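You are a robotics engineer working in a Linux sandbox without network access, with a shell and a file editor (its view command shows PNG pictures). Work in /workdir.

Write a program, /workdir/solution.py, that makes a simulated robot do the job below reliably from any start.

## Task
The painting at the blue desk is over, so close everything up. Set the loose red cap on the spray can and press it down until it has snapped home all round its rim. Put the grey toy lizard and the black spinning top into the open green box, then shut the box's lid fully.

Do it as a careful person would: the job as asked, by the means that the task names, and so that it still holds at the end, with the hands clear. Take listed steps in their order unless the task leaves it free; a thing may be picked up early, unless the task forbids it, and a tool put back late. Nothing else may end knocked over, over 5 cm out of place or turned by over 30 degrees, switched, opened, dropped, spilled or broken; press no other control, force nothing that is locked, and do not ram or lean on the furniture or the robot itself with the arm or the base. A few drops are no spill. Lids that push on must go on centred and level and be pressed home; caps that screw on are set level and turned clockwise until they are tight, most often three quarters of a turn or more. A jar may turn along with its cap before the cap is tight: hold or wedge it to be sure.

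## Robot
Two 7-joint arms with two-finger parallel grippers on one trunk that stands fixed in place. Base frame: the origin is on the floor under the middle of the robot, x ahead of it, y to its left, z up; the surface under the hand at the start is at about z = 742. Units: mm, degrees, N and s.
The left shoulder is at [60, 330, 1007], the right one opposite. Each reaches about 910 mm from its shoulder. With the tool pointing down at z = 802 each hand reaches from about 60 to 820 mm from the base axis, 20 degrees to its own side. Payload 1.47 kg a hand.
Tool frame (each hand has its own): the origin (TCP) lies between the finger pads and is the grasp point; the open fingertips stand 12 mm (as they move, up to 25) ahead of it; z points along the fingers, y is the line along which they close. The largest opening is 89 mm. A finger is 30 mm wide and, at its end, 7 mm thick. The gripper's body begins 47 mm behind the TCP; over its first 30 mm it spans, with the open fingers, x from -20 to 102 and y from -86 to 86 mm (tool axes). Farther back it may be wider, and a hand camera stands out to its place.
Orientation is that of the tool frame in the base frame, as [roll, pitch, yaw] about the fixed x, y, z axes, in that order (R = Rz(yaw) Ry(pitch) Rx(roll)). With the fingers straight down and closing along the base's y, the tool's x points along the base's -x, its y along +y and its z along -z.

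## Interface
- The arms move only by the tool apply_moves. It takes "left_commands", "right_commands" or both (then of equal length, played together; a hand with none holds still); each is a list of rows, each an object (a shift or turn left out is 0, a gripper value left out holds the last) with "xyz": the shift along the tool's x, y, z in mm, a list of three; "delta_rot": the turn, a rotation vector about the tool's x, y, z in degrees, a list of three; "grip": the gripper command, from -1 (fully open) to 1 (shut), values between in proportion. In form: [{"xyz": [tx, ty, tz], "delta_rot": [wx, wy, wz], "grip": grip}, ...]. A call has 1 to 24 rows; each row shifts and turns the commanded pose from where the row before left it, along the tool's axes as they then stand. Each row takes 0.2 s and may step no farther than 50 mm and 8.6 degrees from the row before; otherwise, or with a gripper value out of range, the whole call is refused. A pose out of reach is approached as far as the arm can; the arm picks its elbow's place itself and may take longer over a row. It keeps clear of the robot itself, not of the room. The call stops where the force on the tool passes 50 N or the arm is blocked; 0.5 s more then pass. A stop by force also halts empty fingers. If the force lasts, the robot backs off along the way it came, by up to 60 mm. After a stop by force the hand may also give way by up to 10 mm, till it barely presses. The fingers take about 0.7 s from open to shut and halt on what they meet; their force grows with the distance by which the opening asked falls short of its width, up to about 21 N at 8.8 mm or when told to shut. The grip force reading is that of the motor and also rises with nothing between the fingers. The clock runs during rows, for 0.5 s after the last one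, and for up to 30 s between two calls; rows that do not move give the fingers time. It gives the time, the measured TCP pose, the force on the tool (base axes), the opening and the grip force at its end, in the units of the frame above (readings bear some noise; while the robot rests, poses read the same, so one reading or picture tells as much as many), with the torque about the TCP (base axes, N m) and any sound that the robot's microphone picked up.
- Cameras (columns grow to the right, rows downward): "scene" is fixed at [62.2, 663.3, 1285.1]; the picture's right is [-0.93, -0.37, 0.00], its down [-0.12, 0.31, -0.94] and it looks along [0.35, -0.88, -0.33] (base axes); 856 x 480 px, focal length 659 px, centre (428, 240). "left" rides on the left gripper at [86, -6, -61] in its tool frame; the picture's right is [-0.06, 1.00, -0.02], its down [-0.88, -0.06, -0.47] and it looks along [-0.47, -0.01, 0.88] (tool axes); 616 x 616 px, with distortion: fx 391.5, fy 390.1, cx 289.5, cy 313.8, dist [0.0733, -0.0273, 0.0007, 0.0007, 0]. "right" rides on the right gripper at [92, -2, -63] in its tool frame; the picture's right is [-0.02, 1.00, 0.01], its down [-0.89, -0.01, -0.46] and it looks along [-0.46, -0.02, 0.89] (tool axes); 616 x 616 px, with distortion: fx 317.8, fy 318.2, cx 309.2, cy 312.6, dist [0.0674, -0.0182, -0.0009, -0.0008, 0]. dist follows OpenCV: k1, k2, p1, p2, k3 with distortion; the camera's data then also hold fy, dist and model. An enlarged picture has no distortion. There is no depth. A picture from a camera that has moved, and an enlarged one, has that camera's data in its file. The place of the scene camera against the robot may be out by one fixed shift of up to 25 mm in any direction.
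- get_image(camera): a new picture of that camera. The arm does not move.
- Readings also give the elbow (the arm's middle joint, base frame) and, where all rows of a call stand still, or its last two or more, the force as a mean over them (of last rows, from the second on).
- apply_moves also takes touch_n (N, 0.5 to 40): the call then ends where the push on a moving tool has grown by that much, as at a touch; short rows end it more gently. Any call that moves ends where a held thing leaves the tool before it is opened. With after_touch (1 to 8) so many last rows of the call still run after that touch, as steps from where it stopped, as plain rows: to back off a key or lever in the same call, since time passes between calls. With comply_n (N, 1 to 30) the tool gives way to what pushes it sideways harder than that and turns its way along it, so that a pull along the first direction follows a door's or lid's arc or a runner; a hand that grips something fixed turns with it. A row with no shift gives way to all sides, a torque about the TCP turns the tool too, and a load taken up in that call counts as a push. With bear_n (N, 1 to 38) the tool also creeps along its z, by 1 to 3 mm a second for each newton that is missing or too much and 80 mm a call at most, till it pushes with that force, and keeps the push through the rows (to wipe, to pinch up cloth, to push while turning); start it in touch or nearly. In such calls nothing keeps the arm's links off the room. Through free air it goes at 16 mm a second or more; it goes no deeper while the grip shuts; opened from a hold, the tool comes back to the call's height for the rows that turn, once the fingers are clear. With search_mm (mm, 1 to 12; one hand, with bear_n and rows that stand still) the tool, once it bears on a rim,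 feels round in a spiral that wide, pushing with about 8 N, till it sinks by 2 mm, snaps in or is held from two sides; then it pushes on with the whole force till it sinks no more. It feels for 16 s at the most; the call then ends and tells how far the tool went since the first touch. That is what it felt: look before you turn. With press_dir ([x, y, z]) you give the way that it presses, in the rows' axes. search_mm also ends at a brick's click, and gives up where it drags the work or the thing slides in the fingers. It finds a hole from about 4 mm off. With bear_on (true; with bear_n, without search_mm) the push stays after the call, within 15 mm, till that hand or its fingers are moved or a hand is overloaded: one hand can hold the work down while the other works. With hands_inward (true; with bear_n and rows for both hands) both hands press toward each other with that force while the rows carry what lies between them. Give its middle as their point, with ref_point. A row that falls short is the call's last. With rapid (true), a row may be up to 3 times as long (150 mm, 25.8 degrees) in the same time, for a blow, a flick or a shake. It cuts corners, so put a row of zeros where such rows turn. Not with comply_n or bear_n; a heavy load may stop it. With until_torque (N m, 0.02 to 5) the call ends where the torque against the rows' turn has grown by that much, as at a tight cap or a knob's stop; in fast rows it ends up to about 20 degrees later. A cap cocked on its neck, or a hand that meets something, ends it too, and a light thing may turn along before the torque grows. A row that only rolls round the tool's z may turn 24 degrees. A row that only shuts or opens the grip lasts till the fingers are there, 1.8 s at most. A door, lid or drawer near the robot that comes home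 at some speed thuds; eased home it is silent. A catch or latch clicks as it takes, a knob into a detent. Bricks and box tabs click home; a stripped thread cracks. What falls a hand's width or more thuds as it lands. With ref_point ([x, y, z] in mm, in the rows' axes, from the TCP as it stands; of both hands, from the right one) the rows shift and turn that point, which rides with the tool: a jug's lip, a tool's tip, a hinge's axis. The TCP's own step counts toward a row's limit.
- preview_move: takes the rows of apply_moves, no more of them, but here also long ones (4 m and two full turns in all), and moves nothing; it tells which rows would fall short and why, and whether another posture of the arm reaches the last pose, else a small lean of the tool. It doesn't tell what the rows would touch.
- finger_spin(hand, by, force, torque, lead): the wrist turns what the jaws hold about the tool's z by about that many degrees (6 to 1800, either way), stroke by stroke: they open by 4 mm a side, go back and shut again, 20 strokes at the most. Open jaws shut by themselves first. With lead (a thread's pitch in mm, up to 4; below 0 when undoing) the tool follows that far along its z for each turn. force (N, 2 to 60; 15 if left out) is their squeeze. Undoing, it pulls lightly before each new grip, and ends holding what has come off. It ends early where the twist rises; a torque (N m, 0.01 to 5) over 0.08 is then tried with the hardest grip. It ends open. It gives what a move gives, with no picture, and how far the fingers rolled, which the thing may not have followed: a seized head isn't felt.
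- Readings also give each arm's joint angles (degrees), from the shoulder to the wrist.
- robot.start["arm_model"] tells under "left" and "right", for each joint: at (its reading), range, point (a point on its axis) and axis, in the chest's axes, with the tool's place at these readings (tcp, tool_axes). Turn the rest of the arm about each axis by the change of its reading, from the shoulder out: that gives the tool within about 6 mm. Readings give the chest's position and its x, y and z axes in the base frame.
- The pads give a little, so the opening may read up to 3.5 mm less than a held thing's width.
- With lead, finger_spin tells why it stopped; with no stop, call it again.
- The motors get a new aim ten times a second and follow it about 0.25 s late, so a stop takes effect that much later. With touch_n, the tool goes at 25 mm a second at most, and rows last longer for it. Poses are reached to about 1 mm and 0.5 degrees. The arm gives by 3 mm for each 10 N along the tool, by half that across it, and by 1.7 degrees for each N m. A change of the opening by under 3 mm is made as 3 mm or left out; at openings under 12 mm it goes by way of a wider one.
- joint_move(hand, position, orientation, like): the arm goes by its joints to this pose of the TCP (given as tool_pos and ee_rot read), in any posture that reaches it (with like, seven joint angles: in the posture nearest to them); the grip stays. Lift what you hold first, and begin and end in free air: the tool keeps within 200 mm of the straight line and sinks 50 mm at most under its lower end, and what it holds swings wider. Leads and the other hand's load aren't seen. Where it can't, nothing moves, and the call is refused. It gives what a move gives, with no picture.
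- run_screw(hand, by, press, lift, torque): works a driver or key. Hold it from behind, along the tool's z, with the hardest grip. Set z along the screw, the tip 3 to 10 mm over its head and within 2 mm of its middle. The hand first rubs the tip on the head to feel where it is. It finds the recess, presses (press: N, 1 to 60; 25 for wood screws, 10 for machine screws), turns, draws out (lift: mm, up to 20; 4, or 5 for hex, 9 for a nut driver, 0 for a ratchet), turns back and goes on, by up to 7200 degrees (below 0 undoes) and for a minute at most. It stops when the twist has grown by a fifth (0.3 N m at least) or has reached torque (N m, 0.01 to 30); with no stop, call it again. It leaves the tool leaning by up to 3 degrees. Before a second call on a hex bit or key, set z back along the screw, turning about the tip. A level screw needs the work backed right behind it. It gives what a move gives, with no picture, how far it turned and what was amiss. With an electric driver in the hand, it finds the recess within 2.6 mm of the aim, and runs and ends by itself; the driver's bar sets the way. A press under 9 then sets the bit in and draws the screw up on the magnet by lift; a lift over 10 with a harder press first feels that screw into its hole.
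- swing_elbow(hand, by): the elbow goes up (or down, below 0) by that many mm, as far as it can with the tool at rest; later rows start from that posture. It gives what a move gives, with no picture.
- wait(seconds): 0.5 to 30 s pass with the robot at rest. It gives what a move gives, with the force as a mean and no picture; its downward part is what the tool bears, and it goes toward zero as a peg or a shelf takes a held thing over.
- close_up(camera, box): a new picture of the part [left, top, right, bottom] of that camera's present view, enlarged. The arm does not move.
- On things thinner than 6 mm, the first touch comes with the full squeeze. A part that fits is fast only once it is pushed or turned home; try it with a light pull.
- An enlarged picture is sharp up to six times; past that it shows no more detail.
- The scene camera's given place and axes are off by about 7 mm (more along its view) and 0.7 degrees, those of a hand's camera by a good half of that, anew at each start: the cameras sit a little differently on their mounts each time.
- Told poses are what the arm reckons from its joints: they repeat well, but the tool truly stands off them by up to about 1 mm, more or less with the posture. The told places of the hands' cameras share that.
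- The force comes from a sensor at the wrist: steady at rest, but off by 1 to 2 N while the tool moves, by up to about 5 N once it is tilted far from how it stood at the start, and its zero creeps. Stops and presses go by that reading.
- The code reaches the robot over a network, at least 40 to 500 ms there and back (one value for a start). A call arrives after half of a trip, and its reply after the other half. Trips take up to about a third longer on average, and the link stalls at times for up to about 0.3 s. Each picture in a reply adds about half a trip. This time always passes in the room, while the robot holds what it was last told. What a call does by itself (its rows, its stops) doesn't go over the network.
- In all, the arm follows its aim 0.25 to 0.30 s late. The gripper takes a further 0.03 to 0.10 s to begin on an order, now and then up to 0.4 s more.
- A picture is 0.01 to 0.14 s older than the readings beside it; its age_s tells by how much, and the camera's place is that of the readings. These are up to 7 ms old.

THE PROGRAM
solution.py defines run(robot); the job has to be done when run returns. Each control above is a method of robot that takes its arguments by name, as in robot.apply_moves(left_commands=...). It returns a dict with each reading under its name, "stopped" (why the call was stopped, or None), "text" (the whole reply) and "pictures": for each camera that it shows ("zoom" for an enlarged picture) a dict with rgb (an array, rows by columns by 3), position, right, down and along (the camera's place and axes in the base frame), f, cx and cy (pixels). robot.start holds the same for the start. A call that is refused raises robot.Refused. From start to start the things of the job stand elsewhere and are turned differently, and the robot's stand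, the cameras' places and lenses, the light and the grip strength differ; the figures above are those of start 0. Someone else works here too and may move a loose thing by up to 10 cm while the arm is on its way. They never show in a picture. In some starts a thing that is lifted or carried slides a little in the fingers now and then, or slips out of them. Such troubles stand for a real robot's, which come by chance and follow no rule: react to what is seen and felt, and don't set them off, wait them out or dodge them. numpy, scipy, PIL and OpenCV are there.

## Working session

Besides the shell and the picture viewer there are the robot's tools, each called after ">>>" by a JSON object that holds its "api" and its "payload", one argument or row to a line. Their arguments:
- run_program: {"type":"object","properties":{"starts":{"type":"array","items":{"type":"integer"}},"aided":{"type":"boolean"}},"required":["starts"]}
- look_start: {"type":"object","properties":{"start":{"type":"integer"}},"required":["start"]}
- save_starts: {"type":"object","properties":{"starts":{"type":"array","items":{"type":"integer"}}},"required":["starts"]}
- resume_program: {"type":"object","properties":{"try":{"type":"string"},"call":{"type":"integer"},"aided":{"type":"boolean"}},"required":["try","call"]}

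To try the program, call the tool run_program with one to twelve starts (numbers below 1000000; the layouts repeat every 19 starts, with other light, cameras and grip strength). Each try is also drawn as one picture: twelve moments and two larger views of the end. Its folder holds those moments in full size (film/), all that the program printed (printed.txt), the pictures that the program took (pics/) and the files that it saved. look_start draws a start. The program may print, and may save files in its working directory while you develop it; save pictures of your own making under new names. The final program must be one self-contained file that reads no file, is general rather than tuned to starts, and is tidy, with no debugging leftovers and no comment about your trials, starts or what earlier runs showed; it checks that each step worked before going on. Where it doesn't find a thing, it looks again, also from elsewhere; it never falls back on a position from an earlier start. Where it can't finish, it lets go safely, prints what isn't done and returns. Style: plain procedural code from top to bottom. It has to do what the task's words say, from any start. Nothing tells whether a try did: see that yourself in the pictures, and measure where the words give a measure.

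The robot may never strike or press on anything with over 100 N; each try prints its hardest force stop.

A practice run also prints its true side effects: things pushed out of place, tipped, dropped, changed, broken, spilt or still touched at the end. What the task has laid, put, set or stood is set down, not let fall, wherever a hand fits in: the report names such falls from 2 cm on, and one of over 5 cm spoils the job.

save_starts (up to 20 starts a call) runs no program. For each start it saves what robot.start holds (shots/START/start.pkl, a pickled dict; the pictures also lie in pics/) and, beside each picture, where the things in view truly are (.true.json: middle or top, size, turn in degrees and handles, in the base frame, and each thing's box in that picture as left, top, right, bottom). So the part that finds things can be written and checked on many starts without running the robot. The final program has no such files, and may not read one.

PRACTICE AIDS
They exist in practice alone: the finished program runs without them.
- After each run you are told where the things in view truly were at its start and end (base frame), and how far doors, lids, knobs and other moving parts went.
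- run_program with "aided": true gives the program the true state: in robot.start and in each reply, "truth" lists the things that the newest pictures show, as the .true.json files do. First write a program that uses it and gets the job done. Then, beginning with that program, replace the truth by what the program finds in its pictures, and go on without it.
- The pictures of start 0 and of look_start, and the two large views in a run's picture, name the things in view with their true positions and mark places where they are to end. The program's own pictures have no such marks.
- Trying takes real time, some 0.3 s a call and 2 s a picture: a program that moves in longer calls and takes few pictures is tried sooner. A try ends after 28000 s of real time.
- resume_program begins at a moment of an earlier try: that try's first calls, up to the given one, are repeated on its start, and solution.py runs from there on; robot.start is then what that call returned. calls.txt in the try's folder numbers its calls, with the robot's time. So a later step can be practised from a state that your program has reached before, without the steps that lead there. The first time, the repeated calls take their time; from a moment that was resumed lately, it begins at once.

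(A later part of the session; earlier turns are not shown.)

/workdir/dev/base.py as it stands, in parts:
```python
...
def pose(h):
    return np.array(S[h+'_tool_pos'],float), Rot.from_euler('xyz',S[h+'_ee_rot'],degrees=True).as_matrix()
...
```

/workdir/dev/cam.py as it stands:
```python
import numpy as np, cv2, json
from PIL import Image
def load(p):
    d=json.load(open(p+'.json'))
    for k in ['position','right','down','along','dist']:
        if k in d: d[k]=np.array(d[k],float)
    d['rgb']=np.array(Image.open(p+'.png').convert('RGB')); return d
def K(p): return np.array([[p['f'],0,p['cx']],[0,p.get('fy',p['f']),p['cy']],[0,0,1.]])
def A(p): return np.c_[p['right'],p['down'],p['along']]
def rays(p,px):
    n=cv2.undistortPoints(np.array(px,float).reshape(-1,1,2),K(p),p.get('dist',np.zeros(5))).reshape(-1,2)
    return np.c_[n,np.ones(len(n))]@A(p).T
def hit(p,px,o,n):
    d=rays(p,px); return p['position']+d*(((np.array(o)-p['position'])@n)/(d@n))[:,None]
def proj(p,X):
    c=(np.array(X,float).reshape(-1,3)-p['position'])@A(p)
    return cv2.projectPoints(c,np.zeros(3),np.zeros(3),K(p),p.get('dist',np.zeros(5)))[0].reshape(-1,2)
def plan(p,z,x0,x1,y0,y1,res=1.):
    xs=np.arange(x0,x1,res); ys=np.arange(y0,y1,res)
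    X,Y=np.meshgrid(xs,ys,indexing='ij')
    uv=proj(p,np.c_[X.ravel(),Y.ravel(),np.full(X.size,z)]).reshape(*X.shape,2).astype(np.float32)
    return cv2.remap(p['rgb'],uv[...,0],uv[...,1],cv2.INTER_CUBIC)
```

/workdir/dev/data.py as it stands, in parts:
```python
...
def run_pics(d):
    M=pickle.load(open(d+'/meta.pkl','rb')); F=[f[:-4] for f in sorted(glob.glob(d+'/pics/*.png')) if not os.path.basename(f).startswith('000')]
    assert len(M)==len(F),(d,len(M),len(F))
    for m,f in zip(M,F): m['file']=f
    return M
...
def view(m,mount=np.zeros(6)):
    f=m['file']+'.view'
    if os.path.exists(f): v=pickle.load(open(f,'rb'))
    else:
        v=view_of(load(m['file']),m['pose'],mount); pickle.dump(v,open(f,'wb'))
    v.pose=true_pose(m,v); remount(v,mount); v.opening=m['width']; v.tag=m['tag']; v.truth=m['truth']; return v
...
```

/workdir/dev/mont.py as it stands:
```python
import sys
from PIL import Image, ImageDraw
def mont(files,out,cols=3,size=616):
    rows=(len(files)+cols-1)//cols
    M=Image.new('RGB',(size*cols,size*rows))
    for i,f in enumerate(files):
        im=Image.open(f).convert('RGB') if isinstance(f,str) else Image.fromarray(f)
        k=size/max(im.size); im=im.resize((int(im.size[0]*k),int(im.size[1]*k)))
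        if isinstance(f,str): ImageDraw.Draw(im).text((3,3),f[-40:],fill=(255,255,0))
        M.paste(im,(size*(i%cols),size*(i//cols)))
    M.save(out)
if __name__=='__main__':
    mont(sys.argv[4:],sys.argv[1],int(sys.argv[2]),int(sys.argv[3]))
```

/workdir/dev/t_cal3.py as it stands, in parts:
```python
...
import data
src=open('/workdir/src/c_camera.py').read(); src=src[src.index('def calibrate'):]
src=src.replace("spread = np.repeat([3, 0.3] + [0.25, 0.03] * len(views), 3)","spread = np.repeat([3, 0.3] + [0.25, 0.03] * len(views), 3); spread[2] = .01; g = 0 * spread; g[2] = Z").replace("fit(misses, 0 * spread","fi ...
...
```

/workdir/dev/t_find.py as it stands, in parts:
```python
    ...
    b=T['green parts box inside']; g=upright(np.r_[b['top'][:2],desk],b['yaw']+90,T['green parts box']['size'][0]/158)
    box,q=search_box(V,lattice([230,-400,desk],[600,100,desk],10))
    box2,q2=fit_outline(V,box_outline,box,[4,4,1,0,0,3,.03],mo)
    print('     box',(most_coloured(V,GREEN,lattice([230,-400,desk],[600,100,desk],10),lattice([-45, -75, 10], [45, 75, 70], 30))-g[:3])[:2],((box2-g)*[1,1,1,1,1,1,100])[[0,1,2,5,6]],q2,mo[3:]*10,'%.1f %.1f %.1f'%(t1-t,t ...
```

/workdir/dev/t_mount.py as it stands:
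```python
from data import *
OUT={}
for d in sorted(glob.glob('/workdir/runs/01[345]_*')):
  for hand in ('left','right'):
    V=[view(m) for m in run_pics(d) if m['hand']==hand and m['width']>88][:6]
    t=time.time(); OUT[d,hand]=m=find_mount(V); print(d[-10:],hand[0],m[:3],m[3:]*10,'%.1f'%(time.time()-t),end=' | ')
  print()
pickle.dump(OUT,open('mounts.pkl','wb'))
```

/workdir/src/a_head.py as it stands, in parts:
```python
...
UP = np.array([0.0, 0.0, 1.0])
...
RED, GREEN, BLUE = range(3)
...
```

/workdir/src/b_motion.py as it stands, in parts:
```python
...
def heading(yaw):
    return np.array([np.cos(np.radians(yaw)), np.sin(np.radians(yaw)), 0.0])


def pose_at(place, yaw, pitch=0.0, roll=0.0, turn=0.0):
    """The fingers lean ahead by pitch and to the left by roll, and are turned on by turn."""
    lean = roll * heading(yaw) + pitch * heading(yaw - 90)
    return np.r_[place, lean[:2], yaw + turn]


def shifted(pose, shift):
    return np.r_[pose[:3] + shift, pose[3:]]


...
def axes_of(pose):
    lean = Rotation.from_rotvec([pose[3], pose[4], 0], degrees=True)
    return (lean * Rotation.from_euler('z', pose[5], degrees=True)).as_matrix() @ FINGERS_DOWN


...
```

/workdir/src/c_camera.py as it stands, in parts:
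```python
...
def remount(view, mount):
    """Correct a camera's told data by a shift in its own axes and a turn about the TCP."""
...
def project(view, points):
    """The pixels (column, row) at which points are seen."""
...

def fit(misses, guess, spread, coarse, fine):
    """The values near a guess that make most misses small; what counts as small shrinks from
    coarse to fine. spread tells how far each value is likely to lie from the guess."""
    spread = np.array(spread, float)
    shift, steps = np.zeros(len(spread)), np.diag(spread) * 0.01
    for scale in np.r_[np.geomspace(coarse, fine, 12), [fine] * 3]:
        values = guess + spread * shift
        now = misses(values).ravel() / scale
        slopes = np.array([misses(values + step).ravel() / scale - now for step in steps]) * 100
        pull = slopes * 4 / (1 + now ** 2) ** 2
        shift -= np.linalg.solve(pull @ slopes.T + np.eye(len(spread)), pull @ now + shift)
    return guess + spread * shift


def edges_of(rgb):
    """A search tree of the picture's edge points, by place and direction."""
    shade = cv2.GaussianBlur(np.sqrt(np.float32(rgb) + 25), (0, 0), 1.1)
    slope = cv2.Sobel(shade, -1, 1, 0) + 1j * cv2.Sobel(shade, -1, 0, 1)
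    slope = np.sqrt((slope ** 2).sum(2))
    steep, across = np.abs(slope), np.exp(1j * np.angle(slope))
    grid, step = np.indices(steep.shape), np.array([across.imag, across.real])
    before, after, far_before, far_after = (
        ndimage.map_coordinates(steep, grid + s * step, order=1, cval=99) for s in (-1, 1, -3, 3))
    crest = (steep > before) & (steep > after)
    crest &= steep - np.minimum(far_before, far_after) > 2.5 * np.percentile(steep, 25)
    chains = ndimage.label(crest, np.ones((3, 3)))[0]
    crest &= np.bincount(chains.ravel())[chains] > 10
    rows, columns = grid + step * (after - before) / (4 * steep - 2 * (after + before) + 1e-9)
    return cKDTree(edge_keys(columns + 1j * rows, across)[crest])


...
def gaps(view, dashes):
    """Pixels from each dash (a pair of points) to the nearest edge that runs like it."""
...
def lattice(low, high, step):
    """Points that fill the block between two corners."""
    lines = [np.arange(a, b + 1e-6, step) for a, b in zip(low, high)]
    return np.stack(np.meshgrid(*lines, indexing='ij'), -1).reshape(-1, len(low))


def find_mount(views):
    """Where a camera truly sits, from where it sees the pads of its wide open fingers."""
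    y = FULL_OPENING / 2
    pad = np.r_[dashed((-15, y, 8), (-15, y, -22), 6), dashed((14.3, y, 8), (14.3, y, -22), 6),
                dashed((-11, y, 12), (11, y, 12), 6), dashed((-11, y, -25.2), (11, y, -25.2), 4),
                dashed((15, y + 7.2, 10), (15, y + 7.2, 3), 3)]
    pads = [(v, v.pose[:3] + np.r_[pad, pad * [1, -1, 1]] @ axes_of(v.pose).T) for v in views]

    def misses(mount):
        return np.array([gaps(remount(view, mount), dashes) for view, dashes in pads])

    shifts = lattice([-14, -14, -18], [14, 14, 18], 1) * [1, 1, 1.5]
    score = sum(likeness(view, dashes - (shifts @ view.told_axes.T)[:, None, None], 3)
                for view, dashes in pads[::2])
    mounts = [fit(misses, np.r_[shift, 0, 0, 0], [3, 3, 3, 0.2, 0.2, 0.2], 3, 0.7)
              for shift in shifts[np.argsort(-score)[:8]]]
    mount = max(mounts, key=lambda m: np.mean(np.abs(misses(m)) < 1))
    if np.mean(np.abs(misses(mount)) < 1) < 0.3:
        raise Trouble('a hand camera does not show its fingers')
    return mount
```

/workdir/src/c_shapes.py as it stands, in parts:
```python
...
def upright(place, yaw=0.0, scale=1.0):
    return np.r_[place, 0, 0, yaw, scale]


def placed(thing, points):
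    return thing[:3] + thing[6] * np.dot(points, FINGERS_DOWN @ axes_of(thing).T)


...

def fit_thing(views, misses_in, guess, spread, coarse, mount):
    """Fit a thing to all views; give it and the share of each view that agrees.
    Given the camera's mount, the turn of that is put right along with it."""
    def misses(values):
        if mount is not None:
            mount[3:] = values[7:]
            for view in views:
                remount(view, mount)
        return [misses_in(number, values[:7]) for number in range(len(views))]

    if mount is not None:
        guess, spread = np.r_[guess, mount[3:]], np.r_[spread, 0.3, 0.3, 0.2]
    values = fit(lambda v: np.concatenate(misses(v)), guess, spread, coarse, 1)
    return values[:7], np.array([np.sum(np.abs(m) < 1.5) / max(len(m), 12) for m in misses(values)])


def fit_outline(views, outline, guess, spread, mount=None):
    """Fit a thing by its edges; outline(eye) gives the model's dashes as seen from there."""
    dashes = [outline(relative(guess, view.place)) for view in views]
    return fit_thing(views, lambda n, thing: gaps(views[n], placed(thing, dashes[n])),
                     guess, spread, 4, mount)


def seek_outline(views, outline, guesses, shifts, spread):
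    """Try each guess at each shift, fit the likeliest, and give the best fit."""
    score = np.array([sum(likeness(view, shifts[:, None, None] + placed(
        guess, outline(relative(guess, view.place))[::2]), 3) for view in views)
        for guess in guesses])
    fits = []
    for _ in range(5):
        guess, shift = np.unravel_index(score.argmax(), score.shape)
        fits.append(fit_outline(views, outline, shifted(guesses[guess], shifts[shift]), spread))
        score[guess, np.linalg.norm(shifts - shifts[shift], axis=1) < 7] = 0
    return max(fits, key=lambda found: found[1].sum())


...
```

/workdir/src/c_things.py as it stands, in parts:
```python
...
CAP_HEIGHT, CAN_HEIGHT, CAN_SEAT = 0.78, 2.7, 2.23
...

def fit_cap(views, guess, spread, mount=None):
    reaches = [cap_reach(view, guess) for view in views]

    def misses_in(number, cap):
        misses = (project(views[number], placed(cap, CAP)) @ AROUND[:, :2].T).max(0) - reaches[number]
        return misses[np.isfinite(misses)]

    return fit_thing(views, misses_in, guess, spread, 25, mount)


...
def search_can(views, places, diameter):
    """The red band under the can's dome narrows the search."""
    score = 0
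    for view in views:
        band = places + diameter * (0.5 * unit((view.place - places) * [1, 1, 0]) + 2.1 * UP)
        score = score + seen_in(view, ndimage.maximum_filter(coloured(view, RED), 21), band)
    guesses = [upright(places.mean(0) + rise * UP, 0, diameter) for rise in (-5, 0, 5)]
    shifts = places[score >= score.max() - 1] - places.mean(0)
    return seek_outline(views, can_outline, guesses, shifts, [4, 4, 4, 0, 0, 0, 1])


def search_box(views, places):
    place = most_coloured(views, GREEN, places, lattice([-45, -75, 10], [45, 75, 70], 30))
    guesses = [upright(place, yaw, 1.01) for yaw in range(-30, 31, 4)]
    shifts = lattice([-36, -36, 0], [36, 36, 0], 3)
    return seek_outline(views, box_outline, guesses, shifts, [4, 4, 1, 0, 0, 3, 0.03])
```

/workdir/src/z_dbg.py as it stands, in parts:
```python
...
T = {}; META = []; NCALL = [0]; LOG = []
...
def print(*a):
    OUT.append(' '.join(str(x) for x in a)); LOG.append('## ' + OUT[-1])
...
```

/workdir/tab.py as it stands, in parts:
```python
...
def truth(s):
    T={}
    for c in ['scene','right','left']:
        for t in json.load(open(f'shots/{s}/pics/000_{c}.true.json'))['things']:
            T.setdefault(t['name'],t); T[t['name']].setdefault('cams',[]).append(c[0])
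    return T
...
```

```bash
cd /workdir; python - <<'E'
s=open('src/c_camera.py').read()
i=s.index('def fit('); j=s.index('def edges_of(')
s=s[:i]+'''def fit(misses, guess, spread, coarse, tries=1):
    """The values that bring most misses under a pixel, beginning with those under coarse.
    spread tells how far each value is likely to lie from the guess."""
    ways = np.diag(spread)[np.nonzero(spread)]
    shifts = np.random.default_rng(0).normal(0, 0.6, (tries, len(ways)))
    shifts[0] = 0
    for shift, scale in product(shifts, np.r_[np.geomspace(coarse, 1, 9), 1, 1, 1]):
        values = guess + shift @ ways
        now = misses(values) / scale
        slopes = np.array([misses(values + way / 100) / scale - now for way in ways]) * 100
        slopes[:, np.any(np.abs(slopes) > 50 * coarse / scale, axis=0)] = 0  # lost their edge
        pull = slopes * 4 / (1 + now ** 2) ** 2
        shift -= np.linalg.solve(pull @ slopes.T + np.eye(len(ways)), pull @ now + shift)
    return max(guess + shifts @ ways, key=lambda values: np.exp(-misses(values) ** 2).sum())


'''+s[j:]
s=s.replace("way / 100) / scale - now for way in ways]) * 100","way / 1e4) / scale - now for way in ways]) * 1e4").replace("> 50 * coarse / scale","> 300 / scale")
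s=s.replace("np.array([gaps(remount(view, mount), dashes) for view, dashes in pads])","np.concatenate([gaps(remount(view, mount), dashes) for view, dashes in pads])").replace("0.2, 0.2, 0.2], 3, 0.7)","0.2, 0.2, 0.2], 3)")
open('src/c_camera.py','w').write(s)
s=open('src/c_shapes.py').read()
s=s.replace("spread, coarse, mount):","spread, coarse, mount, tries=1):").replace("guess, spread, coarse, 1)","guess, spread, coarse, tries)").replace("guess, spread, mount=None):","guess, spread, mount=None, tries=1):").replace("guess, spread, 4, mount)","guess, spread, 4, mount, tries)")
s=s.replace("    return max(fits, key=lambda found: found[1].sum())","    best, _ = max(fits, key=lambda found: found[1].sum())\n    return fit_outline(views, outline, best, spread, mount, 8)").replace("guesses, shifts, spread):","guesses, shifts, spread, mount=None):")
open('src/c_shapes.py','w').write(s)
s=open('src/c_things.py').read()
s=s.replace("score >= score.max() - 1","score >= score.max() / 3").replace("def search_box(views, places):","def search_box(views, places, mount):").replace("[4, 4, 1, 0, 0, 3, 0.03])","[4, 4, 1, 0, 0, 3, 0.03], mount)")
open('src/c_things.py','w').write(s)
s=open('dev/t_find.py').read()
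s=s.replace("box,q=search_box(V,lattice([230,-400,desk],[600,100,desk],10))","box2,q2=search_box(V,lattice([230,-400,desk],[600,100,desk],10),mo)").replace("    box2,q2=fit_outline(V,box_outline,box,[4,4,1,0,0,3,.03],mo)\n","")
open('dev/t_find.py','w').write(s)
E
cd dev; export OMP_NUM_THREADS=1; python t_mount.py | tail -8; python t_find.py
```

```text
015_start0 l [ 0.4 -2.4 12. ] [0.6 2.8 0.1] 2.9 | 015_start0 r [-0.1  2.  -0.1] [ 0.2 -2.2  3.7] 3.1 | 
015_start1 l [2.1 2.5 4. ] [-0.9  0.5  1.6] 3.2 | 015_start1 r [-3.6 -0.2  6.3] [ 0.3 -0.4  0.8] 3.4 | 
15_start10 l [-4.2  8.2 -5.6] [2.6 3.6 0.8] 3.3 | 15_start10 r [-1.7 -1.8  0.4] [ 0.1 -0.5 -0.1] 3.5 | 
15_start11 l [-4.1 -1.1  2.1] [ 1.6 -0.   1.6] 2.8 | 15_start11 r [-2.3  5.9  3. ] [-2.7  0.2  4.2] 3.0 | 
15_start14 l [ 3.  -1.5  3.3] [0.3 3.1 1.7] 3.3 | 15_start14 r [ 4.9 -1.4 -2.1] [-0.9 -2.6 -3. ] 3.1 | 
015_start4 l [ 0.7  1.4 -3.6] [ 2.3  3.7 -0. ] 3.2 | 015_start4 r [-4.7 -2.1 11.9] [-1.4  1.4 -0.1] 2.9 | 
015_start5 l [-5.2  5.6 -4.4] [-1.1 -2.   0.2] 3.2 | 015_start5 r [-3.5  2.   7.1] [-2.2 -3.1  1.8] 3.2 | 
015_start6 l [-2.1  3.2  0.7] [-2.   3.9 -0.8] 3.1 | 015_start6 r [-3.3  1.2 -2.4] [-2.3 -3.3  0.9] 3.4 | 
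start14 cap [ 0.6  0.2 -0.4  0.6] [0.9 1.  1.  0.9 1.  0.9] can [ 0.5 -0.1  1.  -0.8] [0.8 0.8 0.8 0.8 0.7 0.1]
     box [ 11.  -28.3] [ 1.1  1.1 -1.3 -0.6  0.3] [0.6 0.2 0.4 0.3 0.6 0. ] [-0.9 -1.9 -2.5] 0.3 1.9 2.9
start16 cap [-1.9  0.4  1.3 -1.5] [1.  1.  1.  0.7 0.9 0.9] can [-0.1  1.   0.9 -0.6] [0.8 0.8 0.7 0.8 0.6 0.1]
     box [ 10.8 -19.7] [-1.5  0.6 -0.9 -0.2  0. ] [0.5 0.3 0.5 0.4 0.5 0. ] [-1.9 -1.1 -1.3] 0.3 1.9 2.8
_start2 cap [-0.5  0.5  2.5 -0.7] [1.  1.  1.  0.8 1.  1. ] can [ 0.   0.1  0.8 -0.1] [0.9 0.8 0.4 0.8 0.9 0.3]
     box [ 2.4 -6.6] [ 1.1  0.7  0.  -0.1  1. ] [0.5 0.  0.2 0.2 0.5 0. ] [ 1.9 -0.7  0.6] 0.3 1.9 2.7
_start3 cap [-0.6  0.2  3.1 -1.3] [0.9 1.  0.6 0.7 0.9 0.9] can [-0.7  0.9  2.7 -0.9] [0.7 0.8 0.8 0.7 0.7 0.1]
     box [ -3. -19.] [ 0.7  1.5 -0.6 -0.3  0.8] [0.6 0.2 0.5 0.3 0.6 0. ] [ 4.1 -2.2 -2.7] 0.3 1.7 2.9
_start0 cap [-0.7  0.1  5.1 -0.9] [1.  1.  1.  0.9 0.8 0.7] can [-0.8  0.7  3.6 -0.6] [0.7 0.6 0.8 0.8 0.9 1. ]
     box [-5. 14.] [ 0.7 -0.5 -0.3  0.4  0.1] [0.5 0.7 0.9 0.9 0.9 0.8] [-0.2 -0.4  3.7] 0.3 1.7 2.8
_start1 cap [ 0.3 -0.2  1.5  0. ] [1. 1. 1. 1. 1. 1.] can [ 0.4  0.7  0.9 -0.2] [0.3 0.7 0.8 0.2 0.  0.7]
     box [-0.5 10. ] [-1.2 -0.3  0.6 -0.5 -0.3] [0.5 0.7 0.9 0.8 0.9 0.8] [ 3.5 -0.9  1.5] 0.3 1.6 2.5
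start10 cap [ 0.5  0.6  3.4 -1.6] [1.  0.8 0.9 1.  0.9 0.8] can [ 0.8  0.1  1.6 -0.2] [0.8 0.8 0.9 0.8 0.8 0.8]
     box [-4.  20.2] [ 1.5  1.4  0.2 -0.   0.6] [0.7 0.7 0.8 0.9 0.9 0.8] [ 2.   4.3 -3.9] 0.3 1.4 2.8
start11 cap [ 0.2 -0.6  1.2  0.6] [1.  1.  1.  0.8 0.8 1. ] can [-0.3  0.1  1.3 -0. ] [0.6 0.8 0.7 0.7 0.8 0.8]
     box [-3.7 22.9] [-0.1  0.5 -0.5 -0.3  0.6] [0.7 0.8 0.9 0.8 0.9 0.8] [-0.7  3.2  2.6] 0.3 1.8 2.7
start14 cap [-0.3  0.1  0.9  0.8] [1.  1.  1.  1.  1.  0.9] can [-0.1 -0.6  0.9 -0.5] [0.8 0.8 0.8 0.9 0.8 0.8]
     box [-2.6 25. ] [ 0.1 -0.2 -0.7 -0.5 -0.1] [0.8 0.9 0.9 0.9 0.9 0.8] [-0.2 -2.5 -0.8] 0.3 1.8 2.9
_start4 cap [ 0.4  0.3  4.2 -1.1] [1.  1.  1.  0.9 0.7 0.7] can [ 0.4  1.   3.6 -0.8] [0.7 0.8 0.7 0.8 0.5 0.6]
     box [-4. 19.] [-0.9  1.1  1.3  0.4  0.2] [0.5 0.5 0.7 0.8 0.9 0.5] [ 0.7  3.4 -0.7] 0.3 1.5 2.7
_start5 cap [-0.4  0.2  3.7 -1. ] [1.  1.  1.  1.  0.9 0.8] can [ 0.3  0.7  2.1 -0.5] [0.8 0.8 0.9 0.9 0.8 0.9]
     box [-2.8  9.6] [ 0.8  0.8 -1.6 -0.   0.7] [0.6 0.6 0.8 0.9 0.9 0.7] [-0.9 -2.   3.1] 0.3 1.6 2.7
_start6 cap [-0.3 -0.8  4.3 -1.2] [1.  1.  0.9 0.9 0.8 0.6] can [ 0.5 -0.1  3.1 -0.7] [0.9 0.6 0.9 0.9 0.8 0.9]
     box [-8. 16.] [-1.3  0.3 -1.1  0.3  0.3] [0.7 0.6 0.7 0.9 0.8 0.7] [-2.6 -2.8  1.3] 0.3 1.5 2.8
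```

```bash
cd /workdir; cat >> src/c_things.py <<'E'


def search_top(views, low, high, desk, fallen):
    """It stands on its foot; once fallen, it may also lie on its disc or on both its rims."""
    guesses = [upright([0, 0, desk + 44])]
    if fallen:
        guesses += [np.r_[0, 0, desk + 4, 180, 0, 0, 1]]
        guesses += [np.r_[0, 0, desk + 24, 71 * heading(a)[:2], 0, 1] for a in range(0, 360, 15)]
    shifts = lattice([*low, 0], [*high, 0], 4)
    return seek_outline(views, top_outline, guesses, shifts, [4, 4, 3, 6 * fallen, 6 * fallen, 0, 0])


def lizard_stencil(yaw, flip, step):
    """The lizard from above, as plan_of would show it: a row of beads with two pairs of legs."""
    grid = lattice([-48, -48], [48, 48], step)
    along, across = (grid @ np.c_[heading(yaw), flip * heading(yaw + 90)][:2]).T
    beads = [np.hypot(along - x, across - y) - radius for x, y, radius in (
        (25.5, 0, 8), (13.6, -5.1, 7.5), (2.6, -3.1, 7), (-7.6, 0.5, 6.5), (-18.3, 4, 6),
        (-29.3, 3.3, 4.7))]
    legs = [np.maximum(np.abs(along - x) - 2.7, np.abs(across) - 19.7) for x in (14.1, -7.4)]
    outside = np.min(beads + legs, 0).reshape(96 // step + 1, -1)
    return np.float32(np.clip(0.5 - outside / 2.5, 0, 1)), np.float32(outside < 7)


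def plan_of(view, low, high, height, step):
    """The picture's red light, laid out flat at that height: grey is bright in it, blue is not."""
    points = lattice([*low, height], [*high, height], step)
    points = points.reshape(len(np.unique(points[:, 0])), -1, 3)
    red = cv2.GaussianBlur(np.log(np.float32(view.rgb[..., RED]) + 20), (0, 0), 0.7 * step)
    return cv2.remap(red - red.mean(), np.float32(project(view, points)), None, cv2.INTER_LINEAR)


def match_lizard(views, low, high, height, step, turns):
    """The place and turn at which the stencil correlates best with the views."""
    plans = [plan_of(view, np.subtract(low, 48), np.add(high, 48), height, step) for view in views]
    best = (None, np.array([-9.0]))
    for yaw, flip in turns:
        body, near = lizard_stencil(yaw, flip, step)
        near /= near.sum()
        body = (body - body[near > 0].mean()) / body[near > 0].std() * near
        scores = []
        for plan in plans:
            alike, mean, square = (cv2.matchTemplate(image, weights, cv2.TM_CCORR) for image, weights
                                   in ((plan, body), (plan, near), (plan ** 2, near)))
            scores.append(alike / np.sqrt(np.abs(square - mean ** 2) + 0.003))
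        total = np.sum(np.maximum(scores, 0) ** 2, 0)
        row, column = np.unravel_index(total.argmax(), total.shape)
        if best[0] is None or total.max() > np.sum(np.maximum(best[1], 0) ** 2):
            place = np.r_[np.add(low, step * np.array([row, column])), height]
            best = upright(place, yaw, flip), np.array(scores)[:, row, column]
    return best


def search_lizard(views, low, high, height):
    """Its scale is -1 when it lies on its back."""
    rough, _ = match_lizard(views, low, high, height, 2, product(range(0, 360, 10), (1, -1)))
    turns = product(rough[5] + np.r_[-10:11:2, 170:191:2], (1, -1))
    return match_lizard(views, rough[:2] - 12, rough[:2] + 12, height, 1, turns)
E
cd dev; export OMP_NUM_THREADS=1; cat > t_near.py <<'E'
from data import *
MO=pickle.load(open('mounts.pkl','rb'))
for d in sorted(glob.glob('/workdir/runs/015_*')):
    M=run_pics(d); mo=MO[d,'left'].copy(); V=[view(m,mo) for m in M if m['hand']=='left']; T=V[5].truth
    desk=T['spray can']['foot_top_z'][0]; D=T['spray can']['size'][2]/2.7
    cap,q=fit_cap(V[:9],upright(np.r_[T['lid']['centre'][:2],desk+3],0,D-1),[15,15,10,0,0,0,5],mo)
    for v in V: remount(v,mo)
    can,q=fit_outline(V[:7],can_outline,upright(np.r_[T['spray can']['centre'][:2],cap[2]],0,cap[6]),[4,4,1,0,0,0,1],None,4)
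    ct=np.array(T['spray can']['centre']); print(d[-7:],'can',can[[0,1,2,6]]-np.r_[ct[:2],desk,D],end=' ')
    H=[v for v in V if v.tag=='can_high'][-1:]; L=[v for v in V if v.tag=='can_low'][-1:]
    for W in (H,L,H+L):
        c,q=fit_outline(W,can_outline,can,[3,3,0,0,0,0,0],None,4); print(c[:2]-ct[:2],q,end=' ')
    print(); print('   held',end=' ')
    at=[v for v in V if v.tag=='cap_at'][-1]; c0=upright(np.r_[at.truth['lid']['centre'][:2],cap[2]],0,cap[6])
    for v in [at,[v for v in V if v.tag=='cap_held'][-1]]+H+L:
        c,q=fit_cap([v],shifted(c0,v.pose[:3]-at.pose[:3]),[4,4,4,4,4,0,0]); t=v.truth['lid']
        print((placed(c,.39*UP)-t['centre'])@axes_of(pose_at([0,0,0],v.pose[5])),np.hypot(*c[3:5]).round(1),t['tilt'],q,end=' ')
    C=[v for v in V if v.tag=='capped']; print(); print('   capped',end=' ')
    for W in (C[:1],C[1:]):
        g=upright(can[:3]+CAN_SEAT*can[6]*UP,0,cap[6]); c,q=fit_cap(W,g,[4,4,4,0,0,0,0]); print(c[:3]-g[:3],q,end=' ')
    print()
E
python t_near.py
cat > t_toys.py <<'E'
from data import *
MO=pickle.load(open('mounts.pkl','rb')); MJ={**MO,**pickle.load(open('mounts_joint.pkl','rb'))}
def le(l,v):
    t=v.truth['grey']; y=t['yaw']+180; e=l[:2]-t['centre'][:2]; return np.r_[e@heading(y)[:2],e@heading(y+90)[:2],(l[5]-y+180)%360-180,l[6]].round().astype(int)
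def te(l,v): t=v.truth['spinning top']; return placed(l,-18.75*UP)-t['centre']
for d in sorted(glob.glob('/workdir/runs/015_*')):
    V=[view(m,MJ[d,'right']) for m in run_pics(d) if m['hand']=='right']; desk=V[5].truth['green parts box']['foot_top_z'][0]
    W=[v for v in V if v.tag=='toys'][:3]; t=time.time()
    l,q=search_lizard(W,(200,-720),(860,-80),desk+5); t1=time.time(); print(d[-7:],le(l,W[-1]),q,end=' ')
    for tag in ('front','hover','low','at'):
        v=[v for v in V if v.tag=='grey_'+tag][-1]; c=np.array(v.truth['grey']['centre'][:2]); l,q=search_lizard([v],c-120,c+120,desk+5); print(le(l,v),q,end=' ')
    t2=time.time(); l,q=search_top(W,(200,-720),(860,-80),desk,False); print('%.1f %.1f'%(t1-t,time.time()-t2)); print('    top',te(l,W[-1]),q,end=' ')
    for tag in ('front','hover','low','at'):
        v=[v for v in V if v.tag=='spinning top_'+tag][0]; W.append(v); l,q=fit_outline(W,top_outline,l,[3,3,3,0,0,0,0]); print(te(l,v),q[-1:],end=' ')
    print()
E
python t_toys.py
```

```text
_start0 can [-0.3  0.2  0.6 -0. ] [-0.6  0.5] [0.5] [0.6 0.6] [0.5] [0.7 0.7] [0.4 0.5] 
   held [0.4 1.1 0.1] 1.5 0 [0.7] [ 1.3  0.5 -1. ] 5.3 1 [0.5] [ 0.4 -0.5  0.3] 5.2 1 [0.7] [ 0.4 -0.2 -0.4] 4.8 1 [0.6] 
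   capped [ 1.3 -0.2  0. ] [0.7] [ 0.  -0.8 -0.4] [0.3 0.9] 
_start1 can [ 1.1 -0.1 -0.4  0. ] [0.7 0.5] [0.8] [0.5 0.2] [0.4] [0.6 0.4] [0.8 0.5] 
   held [-0.9 -0.2  1.5] 3.6 0 [0.8] [-0.3  0.5  1.3] 1.0 0 [0.7] [-1.1  0.3  0.3] 1.5 0 [0.7] [-0.3  0.5  0.9] 3.1 0 [0.6] 
   capped [-0.1  0.9 -2.7] [0.6] [0. 0. 0.] [0. 0.] 
start10 can [ 0.3 -0.1  0.1 -0. ] [ 0.8 -0.3] [0.8] [0.6 0.2] [0.5] [ 0.7 -0. ] [0.8 0.5] 
   held [0.7 0.2 0.2] 4.7 0 [0.8] [ 0.7  0.2 -0.6] 0.9 1 [0.8] [ 0.1  0.4 -1.5] 4.1 0 [0.8] [ 0.8  0.5 -1.3] 2.7 1 [0.8] 
   capped [-0.1 -0.9  1.4] [0.7] [ 0.4 -0.8  1.9] [0.9 0.6] 
start11 can [0.6 0.3 0.6 0.1] [ 1.1 -0. ] [0.7] [1.  0.2] [0.5] [1.1 0. ] [0.7 0.5] 
   held [-2.   0.7  0.9] 2.1 0 [0.8] [ 0.8 -0.2 -1.1] 3.6 0 [0.5] [ 2.1  1.5 -0.6] 1.6 0 [0.5] [ 3.2  2.  -0.4] 2.1 0 [0.4] 
   capped [-0.7 -0.9 -0.9] [0.7] [-2.  -0.6 -0.5] [0.2 0.9] 
start14 can [ 0.3 -0.4 -0.1 -0.2] [1.1 0.1] [0.7] [ 2.2 -0.1] [0.5] [1. 0.] [0.7 0.5] 
   held [-2.  -0.4  1. ] 1.9 0 [0.8] [ 4.8  2.4 -2. ] 6.2 0 [0.6] [ 5.5  2.5 -2.6] 6.2 1 [0.6] [ 1.8  0.8 -0.5] 1.4 0 [0.5] 
   capped [ 1.3 -0.7 -2. ] [0.6] [ 0.6 -1.3 -1.2] [0.7 0.5] 
_start4 can [ 0.9  0.2  1.1 -0.4] [ 0.6 -0.6] [0.8] [ 0.7 -0.6] [0.5] [ 0.6 -0.6] [0.8 0.5] 
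   held [-0.2 -0.9  1. ] 3.1 0 [0.8] [ 0.4 -0.5 -0.1] 2.4 0 [0.8] [ 1.2 -0.1 -0.2] 1.5 0 [0.9] [-0.2  0.6 -1. ] 1.7 1 [0.8] 
   capped [ 1.2 -0.5 -1.2] [0.6] [ 1.1 -0.1 -0.1] [0.5 0. ] 
_start5 can [-0.4  0.8  0.4 -0.3] [1.  1.5] [0.3] [0.6 1. ] [0.4] [0.7 1. ] [0.3 0.5] 
   held [-0.4 -0.1  0.7] 1.6 0 [0.9] [ 0.4  0.1 -0.1] 1.7 0 [0.9] [-0.8  1.   0.1] 1.4 1 [0.8] [-0.7  0.9  0.1] 2.9 1 [0.6] 
   capped [ 1.8  0.4 -1.5] [0.7] [ 0.3  0.4 -0. ] [0.7 0.7] 
_start6 can [ 0.  -0.3  1.2 -0.4] [ 0.4 -0.1] [0.8] [ 0.1 -0.7] [0.4] [ 0.2 -0.6] [0.7 0.4] 
   held [-0.1 -0.1  0.2] 1.8 0 [0.8] [ 0.7 -0.6 -0.3] 2.0 0 [0.8] [ 0.  -0.5 -0.4] 1.2 0 [0.9] [ 0.3 -0.2  0.4] 2.0 0 [0.8] 
   capped [1.5 0.8 0.1] [0.7] [ 0.9  0.2 -0.5] [0.7 0.4] 
_start0 [1 1 0 1] [0.9 0.9 0.9] [0 1 0 1] [0.8] [  -8 -107  -38    1] [0.5] [  14 -117  142    1] [0.6] [101 -49 -18   1] [0.6] 0.8 1.3
    top [ 0.1 -1.1  0.8] [0.7 0.8 0.9] [ 0.1 -0.6  0.3] [0.8] [ 0.5 -0.6 -0.3] [0.7] [ 0.6 -0.3 -0.7] [0.7] [ 0.6 -0.2 -0.7] [0.7] 
_start1 [2 2 0 1] [0.8 0.9 0.8] [1 1 0 1] [0.8] [ -82 -115  -64    1] [0.5] [ 85 -37 -14  -1] [0.6] [112 -46 -10   1] [0.6] 0.9 1.2
    top [ 0.8 -0.4 -1.5] [0.7 0.9 0.8] [ 0.9 -0.  -1.7] [0.7] [ 0.1 -0.3 -0.8] [0.9] [-0.1 -0.4 -0.5] [0.7] [-0.1  0.  -0.8] [0.5] 
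start10 [-1  0  0  1] [0.7 0.8 0.7] [-1  0  0  1] [0.8] [-111  -98  -74    1] [0.5] [118  35  -4  -1] [0.5] [109  39  22   1] [0.6] 0.8 1.2
    top [ 1.4 -1.5  0.4] [0.6 0.7 0.8] [ 1.6 -1.  -0.5] [0.8] [ 0.8 -1.5  0.6] [0.9] [ 1.  -1.4  0.3] [0.7] [ 1.  -1.3  0.4] [0.6] 
start11 [ 1  1 -1  1] [0.9 0.9 0.8] [ 0  2 -1  1] [0.8] [-108  -79   89    1] [0.5] [113 -46 -25  -1] [0.6] [  62   82 -139    1] [0.6] 0.9 1.2
    top [-1.  -1.6  0.4] [0.7 0.8 0.9] [-1.1 -1.6  0.4] [0.9] [-0.4 -1.4 -0.1] [0.8] [-0.6 -1.5  0.1] [0.7] [-0.4 -1.3 -0.2] [0.5] 
start14 [0 2 0 1] [0.8 0.9 0.9] [1 0 0 1] [0.9] [-31 -84 -18   1] [0.6] [  61 -159  144    1] [0.6] [104 -56 -16   1] [0.6] 0.9 1.3
    top [-0.3 -1.6  0.4] [0.7 0.7 0.6] [ 1.4 -0.  -1.5] [0.8] [ 0.  -0.5  0.3] [0.9] [-0.2 -0.7  0.4] [0.8] [-0.5 -0.7  0.5] [0.5] 
_start4 [2 1 0 1] [0.7 0.9 0.8] [1 1 0 1] [0.8] [65 74 70 -1] [0.5] [-76 -78 144  -1] [0.6] [ 69 -35 -18  -1] [0.6] 0.9 1.2
    top [-0.3 -0.   0.2] [0.7 0.8 0.8] [-0.1 -0.  -0.3] [0.8] [ 0.1 -0.1 -0.2] [0.8] [ 0.   0.2 -0.6] [0.7] [ 0.   0.5 -0.8] [0.7] 
_start5 [ 2 -1  1  1] [0.9 0.8 0.8] [ 1 -1  1  1] [0.8] [-92 -69 131   1] [0.6] [ 83 -43 -23  -1] [0.5] [ 87 103  21   1] [0.6] 1.0 1.3
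    top [ 2.   0.5 -1.1] [0.8 0.7 0.9] [ 2.1  0.8 -1.3] [0.8] [0.7 0.2 0.6] [0.9] [0.6 0.2 0.4] [0.6] [0.8 0.6 0.1] [0.6] 
_start6 [1 1 0 1] [0.8 0.9 0.8] [1 1 0 1] [0.8] [1 1 0 1] [0.6] [-58 -84  10   1] [0.5] [1 0 0 1] [0.6] 0.9 1.3
    top [ 1.2  1.1 -1.5] [0.8 0.9 0.7] [ 1.1  1.2 -1.9] [0.8] [ 0.   0.8 -0.7] [0.9] [-0.3  0.8 -0.7] [0.8] [-0.2  1.2 -1. ] [0.6] 
```

```bash
cd /workdir/dev; export OMP_NUM_THREADS=1; cat > t_liz.py <<'E'
from data import *
MJ=pickle.load(open('mounts_joint.pkl','rb')); ims=[]
for s in ('0','10','14','5'):
    d='/workdir/runs/015_start'+s
    V=[view(m,MJ[d,'right']) for m in run_pics(d) if m['hand']=='right']
    for tag in ('front','hover','low','at'):
        v=[v for v in V if v.tag=='grey_'+tag][-1]; ims.append(v.rgb[110:510,110:510])
mont(ims,'/workdir/v/a.png',4,380)
E
python t_liz.py
```

```text
(no output)
```

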